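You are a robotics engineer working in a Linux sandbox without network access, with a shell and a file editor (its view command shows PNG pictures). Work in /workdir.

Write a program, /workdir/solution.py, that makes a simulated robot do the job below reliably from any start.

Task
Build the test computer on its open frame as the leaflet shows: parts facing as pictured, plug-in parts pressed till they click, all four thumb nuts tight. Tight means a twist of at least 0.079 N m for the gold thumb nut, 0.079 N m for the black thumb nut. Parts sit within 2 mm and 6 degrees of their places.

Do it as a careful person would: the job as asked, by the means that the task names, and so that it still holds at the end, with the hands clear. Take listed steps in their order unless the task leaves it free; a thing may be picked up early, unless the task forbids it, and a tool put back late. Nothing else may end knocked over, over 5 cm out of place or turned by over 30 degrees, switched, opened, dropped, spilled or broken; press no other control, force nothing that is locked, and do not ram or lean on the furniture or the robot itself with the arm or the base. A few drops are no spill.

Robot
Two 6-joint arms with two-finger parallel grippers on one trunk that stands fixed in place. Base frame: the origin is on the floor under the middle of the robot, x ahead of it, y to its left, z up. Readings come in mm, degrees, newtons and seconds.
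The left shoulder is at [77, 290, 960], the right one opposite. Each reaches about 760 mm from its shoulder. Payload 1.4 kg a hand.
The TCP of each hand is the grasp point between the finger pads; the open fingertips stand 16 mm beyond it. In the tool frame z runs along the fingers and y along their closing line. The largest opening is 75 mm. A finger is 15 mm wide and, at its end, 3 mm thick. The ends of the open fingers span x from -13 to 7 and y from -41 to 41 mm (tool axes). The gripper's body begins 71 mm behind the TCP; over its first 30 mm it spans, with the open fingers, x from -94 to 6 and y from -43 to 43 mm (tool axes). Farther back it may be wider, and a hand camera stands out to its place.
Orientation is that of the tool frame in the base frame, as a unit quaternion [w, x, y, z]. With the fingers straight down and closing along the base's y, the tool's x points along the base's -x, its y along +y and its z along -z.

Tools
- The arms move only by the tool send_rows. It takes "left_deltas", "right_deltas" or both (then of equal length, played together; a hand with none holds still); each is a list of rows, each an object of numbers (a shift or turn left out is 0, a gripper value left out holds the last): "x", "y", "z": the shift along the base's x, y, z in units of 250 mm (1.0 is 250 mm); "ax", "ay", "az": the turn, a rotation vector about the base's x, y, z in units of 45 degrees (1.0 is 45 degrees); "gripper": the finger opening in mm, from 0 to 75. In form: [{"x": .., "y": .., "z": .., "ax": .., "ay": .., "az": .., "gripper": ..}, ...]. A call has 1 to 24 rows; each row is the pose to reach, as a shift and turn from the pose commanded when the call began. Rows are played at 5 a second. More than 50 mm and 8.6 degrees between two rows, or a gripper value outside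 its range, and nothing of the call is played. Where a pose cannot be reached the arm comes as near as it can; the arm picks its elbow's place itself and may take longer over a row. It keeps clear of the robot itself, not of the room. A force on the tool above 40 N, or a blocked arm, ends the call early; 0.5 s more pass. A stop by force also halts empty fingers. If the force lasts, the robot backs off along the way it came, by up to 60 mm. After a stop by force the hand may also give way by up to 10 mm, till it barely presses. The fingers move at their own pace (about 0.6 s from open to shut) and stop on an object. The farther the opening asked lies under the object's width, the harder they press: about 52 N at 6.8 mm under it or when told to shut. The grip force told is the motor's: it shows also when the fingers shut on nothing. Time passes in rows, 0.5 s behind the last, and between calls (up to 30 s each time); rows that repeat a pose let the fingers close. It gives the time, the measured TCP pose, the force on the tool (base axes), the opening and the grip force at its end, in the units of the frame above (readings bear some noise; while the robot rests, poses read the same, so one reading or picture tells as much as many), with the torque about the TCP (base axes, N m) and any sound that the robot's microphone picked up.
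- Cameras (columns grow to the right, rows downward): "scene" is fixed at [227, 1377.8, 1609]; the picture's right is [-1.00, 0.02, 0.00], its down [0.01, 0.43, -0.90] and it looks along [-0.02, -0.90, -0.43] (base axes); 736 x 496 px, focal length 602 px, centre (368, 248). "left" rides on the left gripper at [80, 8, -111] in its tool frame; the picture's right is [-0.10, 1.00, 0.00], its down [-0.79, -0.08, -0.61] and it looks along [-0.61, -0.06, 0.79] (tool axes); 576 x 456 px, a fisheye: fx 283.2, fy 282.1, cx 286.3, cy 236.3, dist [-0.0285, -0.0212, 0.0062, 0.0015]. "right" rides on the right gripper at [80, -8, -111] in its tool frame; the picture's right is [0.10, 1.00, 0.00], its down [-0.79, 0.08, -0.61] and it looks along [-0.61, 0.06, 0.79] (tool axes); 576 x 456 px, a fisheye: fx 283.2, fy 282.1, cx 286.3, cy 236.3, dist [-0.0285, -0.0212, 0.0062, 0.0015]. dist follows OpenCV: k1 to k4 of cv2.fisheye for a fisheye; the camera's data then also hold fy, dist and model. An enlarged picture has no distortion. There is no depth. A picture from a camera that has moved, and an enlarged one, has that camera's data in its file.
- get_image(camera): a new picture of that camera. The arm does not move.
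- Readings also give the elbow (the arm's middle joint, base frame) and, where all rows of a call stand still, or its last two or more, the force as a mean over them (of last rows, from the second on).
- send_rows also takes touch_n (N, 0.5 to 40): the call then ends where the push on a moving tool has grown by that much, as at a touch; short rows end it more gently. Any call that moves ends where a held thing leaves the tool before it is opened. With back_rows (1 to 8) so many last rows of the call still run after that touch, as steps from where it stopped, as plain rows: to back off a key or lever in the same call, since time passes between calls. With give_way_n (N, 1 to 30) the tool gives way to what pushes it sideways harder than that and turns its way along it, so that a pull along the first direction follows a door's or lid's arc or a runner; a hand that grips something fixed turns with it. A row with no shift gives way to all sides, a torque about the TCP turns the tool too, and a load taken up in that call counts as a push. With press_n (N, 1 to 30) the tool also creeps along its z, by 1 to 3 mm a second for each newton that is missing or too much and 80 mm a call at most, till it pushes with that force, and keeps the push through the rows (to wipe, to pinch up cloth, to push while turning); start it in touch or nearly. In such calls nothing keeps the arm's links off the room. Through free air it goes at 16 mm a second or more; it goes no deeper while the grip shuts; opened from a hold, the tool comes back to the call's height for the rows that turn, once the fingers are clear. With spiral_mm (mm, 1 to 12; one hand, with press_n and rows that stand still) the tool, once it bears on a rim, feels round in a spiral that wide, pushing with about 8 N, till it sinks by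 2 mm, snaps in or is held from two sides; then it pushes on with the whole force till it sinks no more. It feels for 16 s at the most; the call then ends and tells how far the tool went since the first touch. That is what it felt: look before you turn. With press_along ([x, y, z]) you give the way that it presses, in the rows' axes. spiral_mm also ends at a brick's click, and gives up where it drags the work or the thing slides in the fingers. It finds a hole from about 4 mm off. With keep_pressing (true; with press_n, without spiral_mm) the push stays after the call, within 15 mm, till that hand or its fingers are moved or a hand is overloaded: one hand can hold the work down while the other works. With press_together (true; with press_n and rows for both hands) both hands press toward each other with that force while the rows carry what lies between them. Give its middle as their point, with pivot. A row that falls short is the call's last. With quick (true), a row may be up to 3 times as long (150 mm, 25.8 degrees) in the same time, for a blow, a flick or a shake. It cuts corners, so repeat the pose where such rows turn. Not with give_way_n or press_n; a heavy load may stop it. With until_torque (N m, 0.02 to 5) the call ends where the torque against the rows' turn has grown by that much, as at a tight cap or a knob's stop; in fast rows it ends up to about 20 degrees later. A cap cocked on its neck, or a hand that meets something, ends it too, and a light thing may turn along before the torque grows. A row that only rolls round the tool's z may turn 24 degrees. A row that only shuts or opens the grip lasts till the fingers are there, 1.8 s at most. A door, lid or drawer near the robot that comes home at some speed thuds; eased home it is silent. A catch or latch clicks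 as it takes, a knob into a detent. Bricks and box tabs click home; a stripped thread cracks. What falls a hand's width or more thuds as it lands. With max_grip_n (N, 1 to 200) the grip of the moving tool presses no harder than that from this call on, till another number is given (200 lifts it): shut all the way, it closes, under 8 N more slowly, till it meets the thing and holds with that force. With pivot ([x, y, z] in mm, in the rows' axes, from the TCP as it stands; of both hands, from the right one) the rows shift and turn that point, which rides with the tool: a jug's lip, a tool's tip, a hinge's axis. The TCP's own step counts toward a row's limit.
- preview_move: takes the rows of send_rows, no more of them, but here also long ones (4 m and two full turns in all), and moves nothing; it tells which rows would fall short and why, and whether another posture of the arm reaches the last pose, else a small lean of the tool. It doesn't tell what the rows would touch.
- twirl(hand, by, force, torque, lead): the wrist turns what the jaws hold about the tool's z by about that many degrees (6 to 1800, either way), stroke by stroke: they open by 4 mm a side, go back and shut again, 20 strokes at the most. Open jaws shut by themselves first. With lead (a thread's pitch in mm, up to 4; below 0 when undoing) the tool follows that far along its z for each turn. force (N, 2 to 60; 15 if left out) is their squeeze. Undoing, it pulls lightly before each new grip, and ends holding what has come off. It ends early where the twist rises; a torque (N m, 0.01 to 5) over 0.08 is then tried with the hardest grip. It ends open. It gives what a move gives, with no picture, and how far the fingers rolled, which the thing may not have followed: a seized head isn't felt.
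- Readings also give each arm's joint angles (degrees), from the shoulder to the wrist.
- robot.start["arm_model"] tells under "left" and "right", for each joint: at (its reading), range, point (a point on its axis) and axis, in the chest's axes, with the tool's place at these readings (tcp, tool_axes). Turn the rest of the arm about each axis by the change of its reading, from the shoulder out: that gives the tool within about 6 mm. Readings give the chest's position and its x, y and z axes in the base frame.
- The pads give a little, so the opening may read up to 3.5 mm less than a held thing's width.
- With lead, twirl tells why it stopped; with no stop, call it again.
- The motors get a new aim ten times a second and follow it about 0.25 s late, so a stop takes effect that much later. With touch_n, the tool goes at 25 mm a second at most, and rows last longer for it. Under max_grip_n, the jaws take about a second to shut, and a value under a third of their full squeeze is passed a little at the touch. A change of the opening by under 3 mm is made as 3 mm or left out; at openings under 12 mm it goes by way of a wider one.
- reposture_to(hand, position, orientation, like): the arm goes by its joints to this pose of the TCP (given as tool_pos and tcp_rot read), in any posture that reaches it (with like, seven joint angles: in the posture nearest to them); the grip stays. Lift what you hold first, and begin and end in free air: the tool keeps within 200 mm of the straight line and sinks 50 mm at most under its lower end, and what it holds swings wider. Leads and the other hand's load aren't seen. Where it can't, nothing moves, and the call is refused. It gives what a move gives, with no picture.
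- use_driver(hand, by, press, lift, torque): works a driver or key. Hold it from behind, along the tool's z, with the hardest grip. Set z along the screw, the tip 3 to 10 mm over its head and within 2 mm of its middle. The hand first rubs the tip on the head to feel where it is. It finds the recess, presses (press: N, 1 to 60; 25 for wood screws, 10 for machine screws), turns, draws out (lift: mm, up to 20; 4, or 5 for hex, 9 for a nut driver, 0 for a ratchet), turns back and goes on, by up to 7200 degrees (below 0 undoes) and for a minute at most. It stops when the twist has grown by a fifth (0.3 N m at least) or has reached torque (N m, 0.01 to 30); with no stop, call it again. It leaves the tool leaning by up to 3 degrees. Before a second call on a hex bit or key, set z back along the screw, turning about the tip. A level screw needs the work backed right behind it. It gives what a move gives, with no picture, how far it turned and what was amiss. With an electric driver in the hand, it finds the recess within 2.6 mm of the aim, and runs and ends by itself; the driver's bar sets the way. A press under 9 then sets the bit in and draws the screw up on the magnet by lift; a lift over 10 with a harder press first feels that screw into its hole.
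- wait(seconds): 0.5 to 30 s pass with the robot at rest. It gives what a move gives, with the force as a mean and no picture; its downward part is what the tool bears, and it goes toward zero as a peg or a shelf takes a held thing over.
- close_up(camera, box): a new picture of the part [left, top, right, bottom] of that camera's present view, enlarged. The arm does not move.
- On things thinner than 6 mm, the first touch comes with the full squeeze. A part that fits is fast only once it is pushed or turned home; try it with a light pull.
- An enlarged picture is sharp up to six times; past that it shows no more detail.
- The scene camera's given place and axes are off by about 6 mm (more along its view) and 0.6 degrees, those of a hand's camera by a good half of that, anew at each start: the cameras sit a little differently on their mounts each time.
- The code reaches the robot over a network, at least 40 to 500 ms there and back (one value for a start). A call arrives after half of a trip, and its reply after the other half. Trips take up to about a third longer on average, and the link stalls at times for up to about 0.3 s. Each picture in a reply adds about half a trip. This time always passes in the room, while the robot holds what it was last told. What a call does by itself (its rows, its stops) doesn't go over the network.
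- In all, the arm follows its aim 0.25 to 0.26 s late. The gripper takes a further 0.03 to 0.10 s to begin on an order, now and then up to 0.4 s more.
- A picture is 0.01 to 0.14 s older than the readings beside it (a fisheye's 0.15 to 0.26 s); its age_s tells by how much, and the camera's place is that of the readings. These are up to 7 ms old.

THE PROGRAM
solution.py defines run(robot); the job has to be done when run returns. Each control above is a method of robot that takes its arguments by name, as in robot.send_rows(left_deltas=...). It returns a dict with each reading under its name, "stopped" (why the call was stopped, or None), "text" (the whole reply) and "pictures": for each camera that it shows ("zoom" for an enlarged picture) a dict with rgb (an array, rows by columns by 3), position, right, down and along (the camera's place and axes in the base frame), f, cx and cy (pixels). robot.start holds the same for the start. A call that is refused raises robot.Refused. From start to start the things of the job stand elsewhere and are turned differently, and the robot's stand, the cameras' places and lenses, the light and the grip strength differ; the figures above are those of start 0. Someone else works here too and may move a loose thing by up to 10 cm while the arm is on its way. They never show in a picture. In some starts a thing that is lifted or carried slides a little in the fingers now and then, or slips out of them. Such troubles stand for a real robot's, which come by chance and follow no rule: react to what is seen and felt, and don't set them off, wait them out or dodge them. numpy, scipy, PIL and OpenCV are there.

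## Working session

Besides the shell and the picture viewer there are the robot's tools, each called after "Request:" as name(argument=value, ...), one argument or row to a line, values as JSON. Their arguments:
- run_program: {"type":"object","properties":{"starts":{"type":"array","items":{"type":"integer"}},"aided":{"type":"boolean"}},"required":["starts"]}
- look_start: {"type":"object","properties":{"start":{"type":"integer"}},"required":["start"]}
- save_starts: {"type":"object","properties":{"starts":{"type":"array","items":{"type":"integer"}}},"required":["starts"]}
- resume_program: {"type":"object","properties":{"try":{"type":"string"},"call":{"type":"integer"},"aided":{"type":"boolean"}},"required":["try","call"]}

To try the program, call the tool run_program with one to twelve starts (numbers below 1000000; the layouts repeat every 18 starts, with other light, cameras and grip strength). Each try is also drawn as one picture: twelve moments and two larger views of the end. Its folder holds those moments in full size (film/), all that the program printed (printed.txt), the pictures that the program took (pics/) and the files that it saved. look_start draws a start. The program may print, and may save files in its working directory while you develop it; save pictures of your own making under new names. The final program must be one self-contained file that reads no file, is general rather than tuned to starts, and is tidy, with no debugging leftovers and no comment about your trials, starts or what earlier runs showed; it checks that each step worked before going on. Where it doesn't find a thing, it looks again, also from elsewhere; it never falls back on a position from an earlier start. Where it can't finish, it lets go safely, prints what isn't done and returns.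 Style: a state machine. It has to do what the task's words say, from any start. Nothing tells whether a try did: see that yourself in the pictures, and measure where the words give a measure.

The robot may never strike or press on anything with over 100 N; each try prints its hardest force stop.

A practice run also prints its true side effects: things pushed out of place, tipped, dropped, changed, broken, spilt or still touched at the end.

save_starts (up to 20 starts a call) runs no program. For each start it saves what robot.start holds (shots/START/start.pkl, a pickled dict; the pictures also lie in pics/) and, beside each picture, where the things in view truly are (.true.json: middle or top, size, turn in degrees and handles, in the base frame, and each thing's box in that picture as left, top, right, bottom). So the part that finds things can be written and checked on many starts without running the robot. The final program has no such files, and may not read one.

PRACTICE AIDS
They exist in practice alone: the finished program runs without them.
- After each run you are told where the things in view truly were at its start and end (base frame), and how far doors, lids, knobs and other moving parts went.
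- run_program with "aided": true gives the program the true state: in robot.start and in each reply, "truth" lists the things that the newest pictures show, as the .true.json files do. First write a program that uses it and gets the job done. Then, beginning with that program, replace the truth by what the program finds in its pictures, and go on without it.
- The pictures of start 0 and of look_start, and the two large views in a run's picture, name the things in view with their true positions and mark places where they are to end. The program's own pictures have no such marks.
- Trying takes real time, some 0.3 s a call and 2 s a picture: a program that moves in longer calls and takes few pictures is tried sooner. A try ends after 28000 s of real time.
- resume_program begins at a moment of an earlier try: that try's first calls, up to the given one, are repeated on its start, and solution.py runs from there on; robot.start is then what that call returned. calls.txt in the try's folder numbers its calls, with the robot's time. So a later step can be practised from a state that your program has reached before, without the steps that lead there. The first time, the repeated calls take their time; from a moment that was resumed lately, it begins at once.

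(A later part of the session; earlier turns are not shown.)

```bash
cd /workdir; wc -l src/*.py; cat src/g_sight.py
```

```text
   146 src/a_geom.py
    77 src/b_kin.py
   539 src/c_vision.py
   211 src/d_models.py
   114 src/d_parts.py
   178 src/e_world.py
   219 src/f_arm.py
   396 src/g_sight.py
   526 src/h_plan.py
   216 src/h_slide.py
   658 src/i_skills.py
   201 src/j_job.py
  3481 total


# --------------------------------------------------------------------- scene

def in_holder(name, height=5.0, axes=None):
    return pose(np.add(RACK_AT, (*HOLDERS[name][:2], height)), axes)


STORED = [("mainboard", pose((0, 0, 21.6)), (1.5, 1.5, 0.3, 0.3, 0.3, 1.0)),
          ("processor", pose((-150, 60, 16)), (4, 4, 0.3, 0.5, 0.5, 7)),
          ("contact frame", pose((-150, -35, 16)), (8, 5, 1.5, 1, 8, 3)),
          ("memory", in_holder("near memory", 4, ry(3.4)), (0.5, 0.5, 0.5, 0.4, 3, 0.4)),
          ("memory", in_holder("far memory", 4, ry(-3.4)), (0.5, 0.5, 0.5, 0.4, 3, 0.4)),
          ("power module", in_holder("power", 4), (0.5, 0.5, 0.5, 2, 0.5, 0.7)),
          ("drive", in_holder("drive", 4), (0.5, 1.0, 0.5, 2, 0.5, 0.7)),
          ("card", in_holder("card", 4), (0.5, 1.0, 0.5, 3, 0.5, 0.5)),
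          ("cooler", in_holder("cooler", 4), (1, 1, 0.5, 1, 1, 1)),
          ("fan", in_holder("fan", 44), (1, 1, 0.5, 1, 2, 1))]
LANDMARKS = (("mainboard",), ("memory", "power module", "drive", "card"))
LOOSE = ["frame", "heat sink", "gold nut", "gold nut", "button", "black nut", "black nut"]
STILL, STANDING = np.zeros((6, 6)), variances((0.1, 0.1, 0.02, 0.02, 0.02, 0.05))
SETTLED, NUDGED = variances((0.8, 0.8, 0.1, 0.2, 0.2, 1.5)), variances((6.0, 6.0, 0.2, 0.1, 0.1, 4.0))
SLIDING, SLIPPED = variances((0.15, 0.05, 0.15, 0.08, 0.3, 0.08)), variances((5.0, 0.7, 5.0, 2.0, 14.0, 2.0))
UNSURE, TOPPLED = variances((1.5, 0.1, 1.5, 0.3, 1.5, 0.3)), variances((3.0, 3.0, 3.0, 6.0, 6.0, 5.0))
LYING, TILTED = np.array([1.0, 1.0, 0.3, 0.5, 0.5, 1.0]), np.array([1.0, 1.0, 4.0, 8.0, 8.0, 1.0])


def across_sight(view, point):
    return np.linalg.svd((point - view.eye[:3, 3])[None])[2][1:]


def along_to(origin, ray, height):
    """Where a ray comes to a height."""
    return origin + ray * (height - origin[2]) / ray[2]


def settled(kind, frame, floor):
    """The resting pose into which a thing falls from a pose close to it."""
    best = None
    for rest, k in itertools.product(kind.rests, range(kind.repeats)):
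        rest = rest @ pose(axes=rz(360 * k / kind.repeats))
        swing = frame[:3, :3] @ rest[:3, :3].T
        if best is None or swing[2, 2] > best[0]:
            best = swing[2, 2], pose(axes=rz(heading(swing))) @ rest
    lowest = kind.shape.corners[apply(frame, kind.shape.corners)[:, 2].argmin()]
    return shifted(best[1], np.r_[(apply(frame, lowest) - apply(best[1], lowest))[:2], floor])


class Scene:
    """The bench and all that is on it, kept up to date from the hands' pictures."""

    def __init__(self, robot):
        self.belief = Belief()
        self.arms = [Arm(robot, side, self.belief) for side in ("left", "right")]
        common = np.zeros((6, len(self.belief.covariance)))
        for arm in self.arms:
            common[:, arm.calibration.slot][:, Calibration.STAND] = lever(pose((500, 0, BENCH_TOP)), arm.chain.base).T
        self.belief.covariance += common.T @ variances((40, 40, 8, 0.7, 0.7, 2.5)) @ common
        self.kinds = catalogue()
        self.mat = mat_model()
        self.bench = Thing("bench", Kind(joined([(self.mat, pose()), *trays()]), MAT, 0.0), self.belief)
        stocks = [[(self.kinds[name].shape, stored) for name, stored, _ in STORED if name in names] for names in LANDMARKS]
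        self.landmarks = [Thing("tray", Kind(joined([tray, *stock]), TRAY, 0.0), self.belief) for tray, stock in zip(trays(), stocks)]
        self.fingers = Thing("fingers", Kind(hand_shape(75.0), FINGER, 0.0), self.belief)
        self.things = [Thing(name, self.kinds[name], self.belief) for name in [entry[0] for entry in STORED] + LOOSE]
        self.computer = self.named("frame")[0]

    def named(self, name):
        return [thing for thing in self.things if thing.name == name]

    def placed(self):
        return [thing for thing in self.things if thing.local is not None]

    def homes(self, thing):
        return [self.bench.pose @ stored for name, stored, _ in STORED if name == thing.name]

    def grounded(self, thing):
        """A thing's pose, raised out of the mat or tray if it has been measured a little too low."""
        floor = min(self.bare.heights(thing.middle), BENCH_TOP + 4.0)
        return raised(thing.pose, max(floor - apply(thing.pose, thing.shape.corners)[:, 2].min(), 0.0))

    def is_loose(self, thing):
        """Whether a thing is out of the places in the trays."""
        return not any(gap(home, thing.pose)[0] < 25 and lean(thing.pose) < 25 for home in self.homes(thing))

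    def bare(self):
        return Relief([(self.bench.shape, self.bench.pose)])

    def relief(self, *without, extra=()):
        things = [(thing.shape, thing.pose) for thing in self.placed() if thing.hand is None and thing not in without]
        return Relief([*things, *extra], self.bare)

    def scenery(self, *without):
        """Shapes and poses of all that a camera may see."""
        hands = [(hand_shape(round(arm.opening, 1)), arm.tool) for arm in self.arms if self.fingers not in without]
        if any(thing in self.landmarks for thing in without):
            return [(self.mat, self.bench.pose), *hands]
        return [(thing.shape, thing.pose) for thing in [self.bench, *self.placed()]
                if thing.local is not None and thing not in without] + hands

    # ---- measuring

    def match(self, arm, view, thing, change=STILL):
        """Fits a thing to a picture, as widely as the doubt about it and a change since the last look ask."""
        view.eye = arm.eye
        middle, radius = thing.middle, min(thing.shape.radius, 150.0)
        own = thing.rows(middle)[:, thing.slot]
        rows = thing.rows(middle) - arm.calibration.eye_rows(arm.posture, middle)
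        sight = middle - view.eye[:3, 3]
        noise = variances([0.08] * 3 + [math.degrees(0.08 / radius)] * 3) + own @ change @ own.T
        noise[:3, :3] += np.outer(sight, sight) * (0.14 / radius + 1.0 / radius ** 2) ** 2
        match = Match([view], thing.shape, thing.pose, self.belief.doubt(rows) + noise, self.scenery(thing)).solve()
        match.rows, match.change, match.colours = rows, change, match.colouring()
        match.quality = math.sqrt(match.support * match.colours) * (match.count >= 8)
        match.good = match.quality >= np.interp(min(match.doubt, 0.6 * match.moved + 0.5), (1.0, 4.0), (0.3, 0.42)) and match.surprise < 7.0
        return match

    def adopt(self, thing, match):
        self.belief.loosen(thing, match.change)
        self.belief.learn(match.rows, match.prior, match.twist, match.covariance)

    def measure(self, arm, view, thing, change=STILL, upset=None, least=0.0):
        """Measures a thing that may have moved a little or, if that fits clearly better, a good deal."""
        match = self.match(arm, view, thing, change)
< truncated lines 188-230 >
...doubt = self.belief.doubt(thing.rows(thing.middle) - arm.calibration.eye_rows(arm.posture, thing.middle)) + change
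        margin = (8.0 if upset is None else 14.0) + min(1.5 * math.sqrt(np.trace(doubt[:3, :3])), 30.0)
        return self.measure(arm, self.zoom(arm, apply(thing.pose, thing.shape.corners), margin), thing, change, upset, least)

    # ---- getting to know the cameras and the bench

    def calibrate(self, arm):
        """Learns from the fingers how the camera sits, and from the mat how it tints."""
        view = arm.picture()
        pixels = np.stack(np.meshgrid(*(np.arange(0, size, 4) for size in view.size)), -1).reshape(-1, 2)
        colours = sample(view.rgb, pixels[view.rays(pixels)[:, 2] < -0.5])
        mat = colours[likeness(colours, np.array(MAT, float)) > 0.5]
        if len(mat) > 200:
            arm.gain = arm.gain * MAT / np.median(mat, axis=0)
        self.fingers.shape = hand_shape(round(arm.opening, 1))
        self.fingers.put(pose(), STILL, arm)
        tips = [(x, y * (arm.opening / 2 + 10), z) for x, z in ((7, TIP), (-30, -20)) for y in (-1, 1)]
        return self.measure(arm, self.zoom(arm, apply(arm.tool, tips)), self.fingers)

    def orient(self, arm):
        """Finds the trays in an arm's first pictures, with the help of the parts stored on them."""
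        view, board = arm.picture(), self.kinds["mainboard"]
        if self.bench.local is None:
            arm.oriented = any(self.try_bench(arm, view, pixel) for pixel in self.spots(view, board, board.marks[0], None))
            for thing, (_, stored, spread) in zip(self.things, STORED if arm.oriented else ()):
                thing.put(self.bench.pose @ stored, variances(spread))
            return
        for tray in sorted(self.landmarks, key=lambda tray: view.grain(tray.middle)):
            view.eye = arm.eye
            if self.exposure(view, tray) > 0.75 and view.grain(tray.middle) < 1.7:
                arm.oriented |= self.look_at(arm, tray, least=0.55)

    def try_bench(self, arm, view, pixel):
        """Takes a green patch for the mainboard on its tray, and sees whether that fits."""
        stored, before = STORED[0][1], self.belief.covariance.copy()
        point = view.on_level(pixel, BENCH_TOP + stored[2, 3])
        for thing in (self.bench, *self.landmarks):
            thing.put(pose(point - stored[:3, 3]), STILL)
        self.belief.tie(across_sight(view, point) @ arm.calibration.eye_rows(arm.posture, point)[:3], np.eye(2) * 20.0 ** 2)
        if not self.look_at(arm, self.landmarks[0], least=0.58):
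            self.bench.local, self.belief.covariance = None, before
            return False
        offset = arm.calibration.values[:3] * (1, 1, 0)
        for thing in (self.bench, *self.landmarks):
            thing.local = shifted(thing.local, -offset)
        for each in self.arms:
            each.calibration.values[:3] -= offset
        return True

    # ---- finding things

    def ground(self, view):
        """For a grid of pixels: the colours expected, and where nothing new can be made out."""
        grid = np.stack(np.meshgrid(*(np.arange(0, size, 2) for size in view.size)), -1)
        x, y, _ = np.moveaxis(apply(inverse(self.bench.pose), view.on_level(grid, BENCH_TOP + 20)), -1, 0)
        inside = (x > BENCH_X[0] - 60) & (x < 330) & (y > BENCH_Y[0] - 50) & (y < BENCH_Y[1] + 30) & view.shows(grid)
        expected = np.full((*inside.shape, 3), np.nan)
        _, colour, normal, _ = cast(self.scenery(), view.eye[:3, 3], view.rays(grid[inside]))
        expected[inside] = shaded(colour, normal)
        return expected

    def spots(self, view, kind, mark, expected):
        """Pixels where a patch of a telling colour shows that nothing known accounts for, the likeliest first."""
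        seen = view.blurred(0.7)[::2, ::2]
        like = likeness(seen, mark.colour)
        if expected is not None and kind.shape.radius < 20:
            like = np.maximum(like, likeness(seen, 0.75 * mark.colour + 0.25 * expected))
        mask = like > 0.4
        if expected is not None:
            known = np.isnan(expected[..., 0]) | (likeness(np.nan_to_num(expected), mark.colour) > 0.4)
            mask &= (like > likeness(seen, expected)) & ~known
        size = 1 + 2 * (kind.shape.radius > 40)
        mask = cv2.morphologyEx(mask.astype(np.uint8), cv2.MORPH_OPEN, np.ones((2, 2) if size == 1 else (size, size)))
        mask = cv2.morphologyEx(mask, cv2.MORPH_CLOSE, np.ones((size, size)))
        _, _, stats, centres = cv2.connectedComponentsWithStats(mask)
        found = []
        for cells, pixel in zip(stats[1:, cv2.CC_STAT_AREA], 2 * centres[1:]):
            area = cells * (2 * view.grain(view.on_level(pixel, BENCH_TOP + 10))) ** 2
            if 0.1 * mark.patch < area < min(6 * kind.shape.radius ** 2, 12 * mark.patch) and view.rays(pixel)[2] < -0.25:
                found.append((abs(math.log(area / mark.patch)), pixel))
        return [pixel for _, pixel in sorted(found, key=lambda entry: entry[0])]

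    def clues(self, view, thing, expected):
        """Marks and pixels worth a closer look. A thing that was lost may show any of its colours, not far from where it was."""
        kind = thing.kind
        if thing.last is None:
            return [(kind.marks[0], pixel) for pixel in self.spots(view, kind, kind.marks[0], expected)[:4]]
        found = [(gap(pose(view.on_level(pixel, BENCH_TOP + 10)), thing.last)[0] + 25 * rank, mark, pixel)
                 for mark in kind.marks for rank, pixel in enumerate(self.spots(view, kind, mark, expected))]
        return [(mark, pixel) for far, mark, pixel in sorted(found, key=lambda entry: entry[0])[:5] if far < 400 or kind.shape.radius < 20]

    def support(self, point):
        """Height of what lies under a point."""
        fixed = [(thing.shape, thing.pose) for thing in (self.bench, self.computer) if thing.local is not None]
        offsets = np.array([(0, 0, 0), (4, 0, 0), (-4, 0, 0), (0, 4, 0), (0, -4, 0)])
        drops = [cast(fixed, np.r_[point[:2], BENCH_TOP + 300] + offset, -UP[None])[0][0] for offset in offsets]
        return BENCH_TOP + 300 - min(np.median(drops), 300.0)

    def resting(self, kind, mark, origin, ray):
        """Poses on level ground that put a coloured patch on a ray, each with the rank of the side that it rests on."""
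        for rank, rest in enumerate(kind.rests):
            height = apply(rest, mark.at)[2]
            floor = self.support(along_to(origin, ray, BENCH_TOP + height))
            for yaw in range(0, 360 // kind.repeats if abs(rest[2, 2]) > 0.99 else 360, 30):
                frame = pose(axes=rz(yaw)) @ rest
                yield shifted(frame, along_to(origin, ray, floor + height) - apply(frame, mark.at)), rank

    def guesses(self, view, thing, mark, ray):
        """Rated poses on level ground that put a coloured patch near a ray: the best ones, and the best on each side."""
        kind, others, random, rated = thing.kind, self.scenery(thing), np.random.default_rng(0), []
        for frame, rank in self.resting(kind, mark, view.eye[:3, 3], ray):
            jitter = random.normal(size=(48, 6)) * (*[0.1 * kind.shape.radius + 0.5] * 2, 0, 0, 0, 8)
            frames = twisted(frame, apply(frame, kind.shape.middle), jitter * (np.arange(48) > 0)[:, None])
            scores = Pattern(view, kind.shape, frame, others).rate(frames)
            rated.append((scores.max(), frames[scores.argmax()], rank))
        rated.sort(key=lambda entry: -entry[0] * (1.0 if entry[2] == 0 else 0.96))
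        ranks = [rank for *_, rank in rated]
        rated = [entry[:2] for k, entry in enumerate(rated) if k < 3 or ranks[:k].count(ranks[k]) < 1 + (len(kind.rests) < 4)]
        return sorted(rated, key=lambda entry: -entry[0])[:8]

    def evidence(self, view, thing, point):
        return Evidence(view, thing.shape, self.scenery(thing), point)

    def tumbled(self, view, thing, mark, ray):
        """Rated poses of a fallen thing near a ray, which may lean on whatever is there."""
        kind, origin, ground, random = thing.kind, view.eye[:3, 3], self.relief(thing), np.random.default_rng(0)
        point = origin + ray * min(cast(self.scenery(thing), origin, ray[None])[0][0] - 8.0, 900.0)
        evidence, radius = self.evidence(view, thing, point), kind.shape.radius

        def bettered(frames, count, spread):
            jitter = random.normal(size=(count, len(frames), 6)) * spread * np.repeat((0.12 * radius, 9.0), 3)
            jitter[0], jitter[:count // 3, :, 3:5] = 0.0, 0.0
            tries = twisted(frames, placed(frames, kind.shape.middle[None])[:, 0], jitter)
            tries = ground.lowered(kind, tries.reshape(-1, 4, 4), ray)
            gains = evidence.rate(tries)[0]
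            best = gains.reshape(count, -1).argmax(0) * len(frames) + np.arange(len(frames))
            return tries[best], gains[best]

        def distinct(frames, gains, count):
            turns = rz(360 / kind.repeats) if kind.repeats > 1 else np.eye(3)
            probes = kind.shape.middle + radius * np.array([UP, -UP] + [(1, 0, 0)] * (kind.repeats == 1))
            return frames[spaced(placed(frames, probes).reshape(len(frames), -1), np.argsort(-gains), 0.6 * radius, count)]

        axes = [rz(yaw) @ rest[:3, :3] for rest in kind.rests for yaw in range(0, 360, 15)] * 3
        axes = np.concatenate([axes, Rotation.random(1200, random_state=0).as_matrix()])
        frames, gains = bettered(np.array([pose(point - each @ mark.at, each) for each in axes]), 3, 1.2)
        for keep, count, spread in ((50, 30, 1.0), (24, 40, 0.7), (12, 50, 0.4)):
            frames, gains = bettered(distinct(frames, gains, keep), count, spread)
        best = frames[gains.argmax()]
        flips = Rotation.create_group("O").as_matrix()
        frames = np.array([*frames, *(best @ turned_about(pose(), kind.shape.middle, flip) for flip in flips)])
        for keep, count, spread in ((36, 24, 0.4), (10, 50, 0.2)):
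            frames, gains = bettered(distinct(frames, gains, keep), count, spread) if keep < 36 else bettered(frames, count, spread)
        gains = gains / mark.patch
        return [(gains[k], frames[k]) for k in np.argsort(-gains) if gains[k] >= gains.max() - 0.3 * abs(gains.max())]

    def try_pose(self, arm, view, thing, frame, spread):
        """Fits a thing from a guess that was read off this picture. Gives the fit and the belief that goes with it."""
        before = self.belief.covariance.copy()
        thing.put(frame, variances(spread * (80, 80, 1, 1, 1, 10)))
        rows = thing.rows(thing.middle) - arm.calibration.eye_rows(arm.posture, thing.middle)
        self.belief.tie(across_sight(view, thing.middle) @ rows[:3], np.eye(2) * (0.06 * thing.shape.radius + 0.6) ** 2)
        match = self.match(arm, view, thing)
        match.belief, self.belief.covariance, thing.local = self.belief.covariance, before, None
        return match

    def identify(self, arm, view, thing, mark, pixel):
        """Looks whether a coloured patch is the thing, and how it lies. One that was lost may lean on something."""
        ray, ground = view.rays(pixel), None if thing.last is None else self.relief()
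        guesses = self.guesses(view, thing, mark, ray, ground)
        if guesses[0][0] < 0.25:
            return False
        if thing.shape.radius < 90 * view.grain(guesses[0][1][:3, 3]):
            view = self.zoom(arm, apply(guesses[0][1], thing.shape.corners), 0.5 * thing.shape.radius)
            guesses = self.guesses(view, thing, mark, ray, ground)
            if guesses[0][0] < 0.35:
                return False
        frames = [frame for _, frame in guesses]
        return self.recognise(arm, view, thing, frames, 30 < thing.shape.radius < 120)

    def recognise(self, arm, view, thing, frames, tilted):
        """Takes the thing to be where it best fits a picture from some guesses, if it fits well."""
        spreads = [TILTED if tilted or gap(frame, settled(thing.kind, frame, 0.0))[1] > 3 else LYING for frame in frames]
        best = max((self.try_pose(arm, view, thing, frame, spread) for frame, spread in zip(frames, spreads)),
                   key=lambda match: match.quality + 0.03 * (lean(match.frame) < 30))
        good = best.quality >= (0.56 if thing.shape.radius < 20 else 0.52) and self.exposure(view, thing, best.frame) > 0.65
        trace("identify", thing.name, best, good, view, self)
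        if good:
            self.belief.covariance, thing.local, thing.hand, thing.seen = best.belief, best.guess, None, True
            self.adopt(thing, best)
        return good

    def look_back(self, arm, thing):
        """Looks closely for a lost thing: as it last stood, back in its holder, and anywhere near."""
        view = self.zoom(arm, [(*thing.last[:2, 3], BENCH_TOP + 15)], thing.shape.radius + 50.0)
        frames = [home for home in self.homes(thing) if all(gap(home, other.pose)[0] > 10 for other in self.placed())]
        points = apply(thing.last, thing.kind.skin)
        fall = max((points[:, 2] - self.relief().heights(points)).min(), 0.0)
        frames = [frame for frame in frames + [raised(thing.last, -fall)] * int(fall < 25) if self.exposure(view, thing, frame) > 0.65]
        if not (frames and self.recognise(arm, view, thing, frames, True)):
            self.find_missing(arm, view)

    def plainly_shown(self, view, thing):
        return view.grain(thing.middle) < 0.25 + 0.1 * min(thing.shape.radius, 14.0) and self.exposure(view, thing) > 0.7

    def looks_right(self, view, thing):
        """Whether the colours in a wide picture are much as the thing should make them."""
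        jitter = np.random.default_rng(0).normal(size=(60, 6)) * (2.5, 2.5, 0.5, 0, 0, 1)
        pattern = Pattern(view, thing.shape, thing.pose, self.scenery(thing))
        return pattern.rate(twisted(thing.pose, thing.middle, jitter)).max() > 0.42

    def scan(self, arm):
        """Takes a wide picture, checks what is known against it and looks in it for what is missing."""
        view = self.picture(arm)
        for thing in sorted(self.things, key=lambda thing: -thing.shape.radius):
            if thing.local is not None and thing.hand is None and self.plainly_shown(view, thing):
                if not (thing.seen and self.looks_right(view, thing)):
                    if not self.look_at(arm, thing, SETTLED if thing.seen else STILL, NUDGED if thing.seen else None, 0.38):
                        thing.forget()
                    view.eye = arm.eye
        self.find_missing(arm, view)

    def find_missing(self, arm, view):
        expected = None
        for thing in sorted(self.things, key=lambda thing: -thing.shape.radius):
            if thing.local is None:
                expected = self.ground(view) if expected is None else expected
                if any(self.identify(arm, view, thing, *clue) for clue in self.clues(view, thing, expected)):
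                    expected, view.eye = None, arm.eye
```

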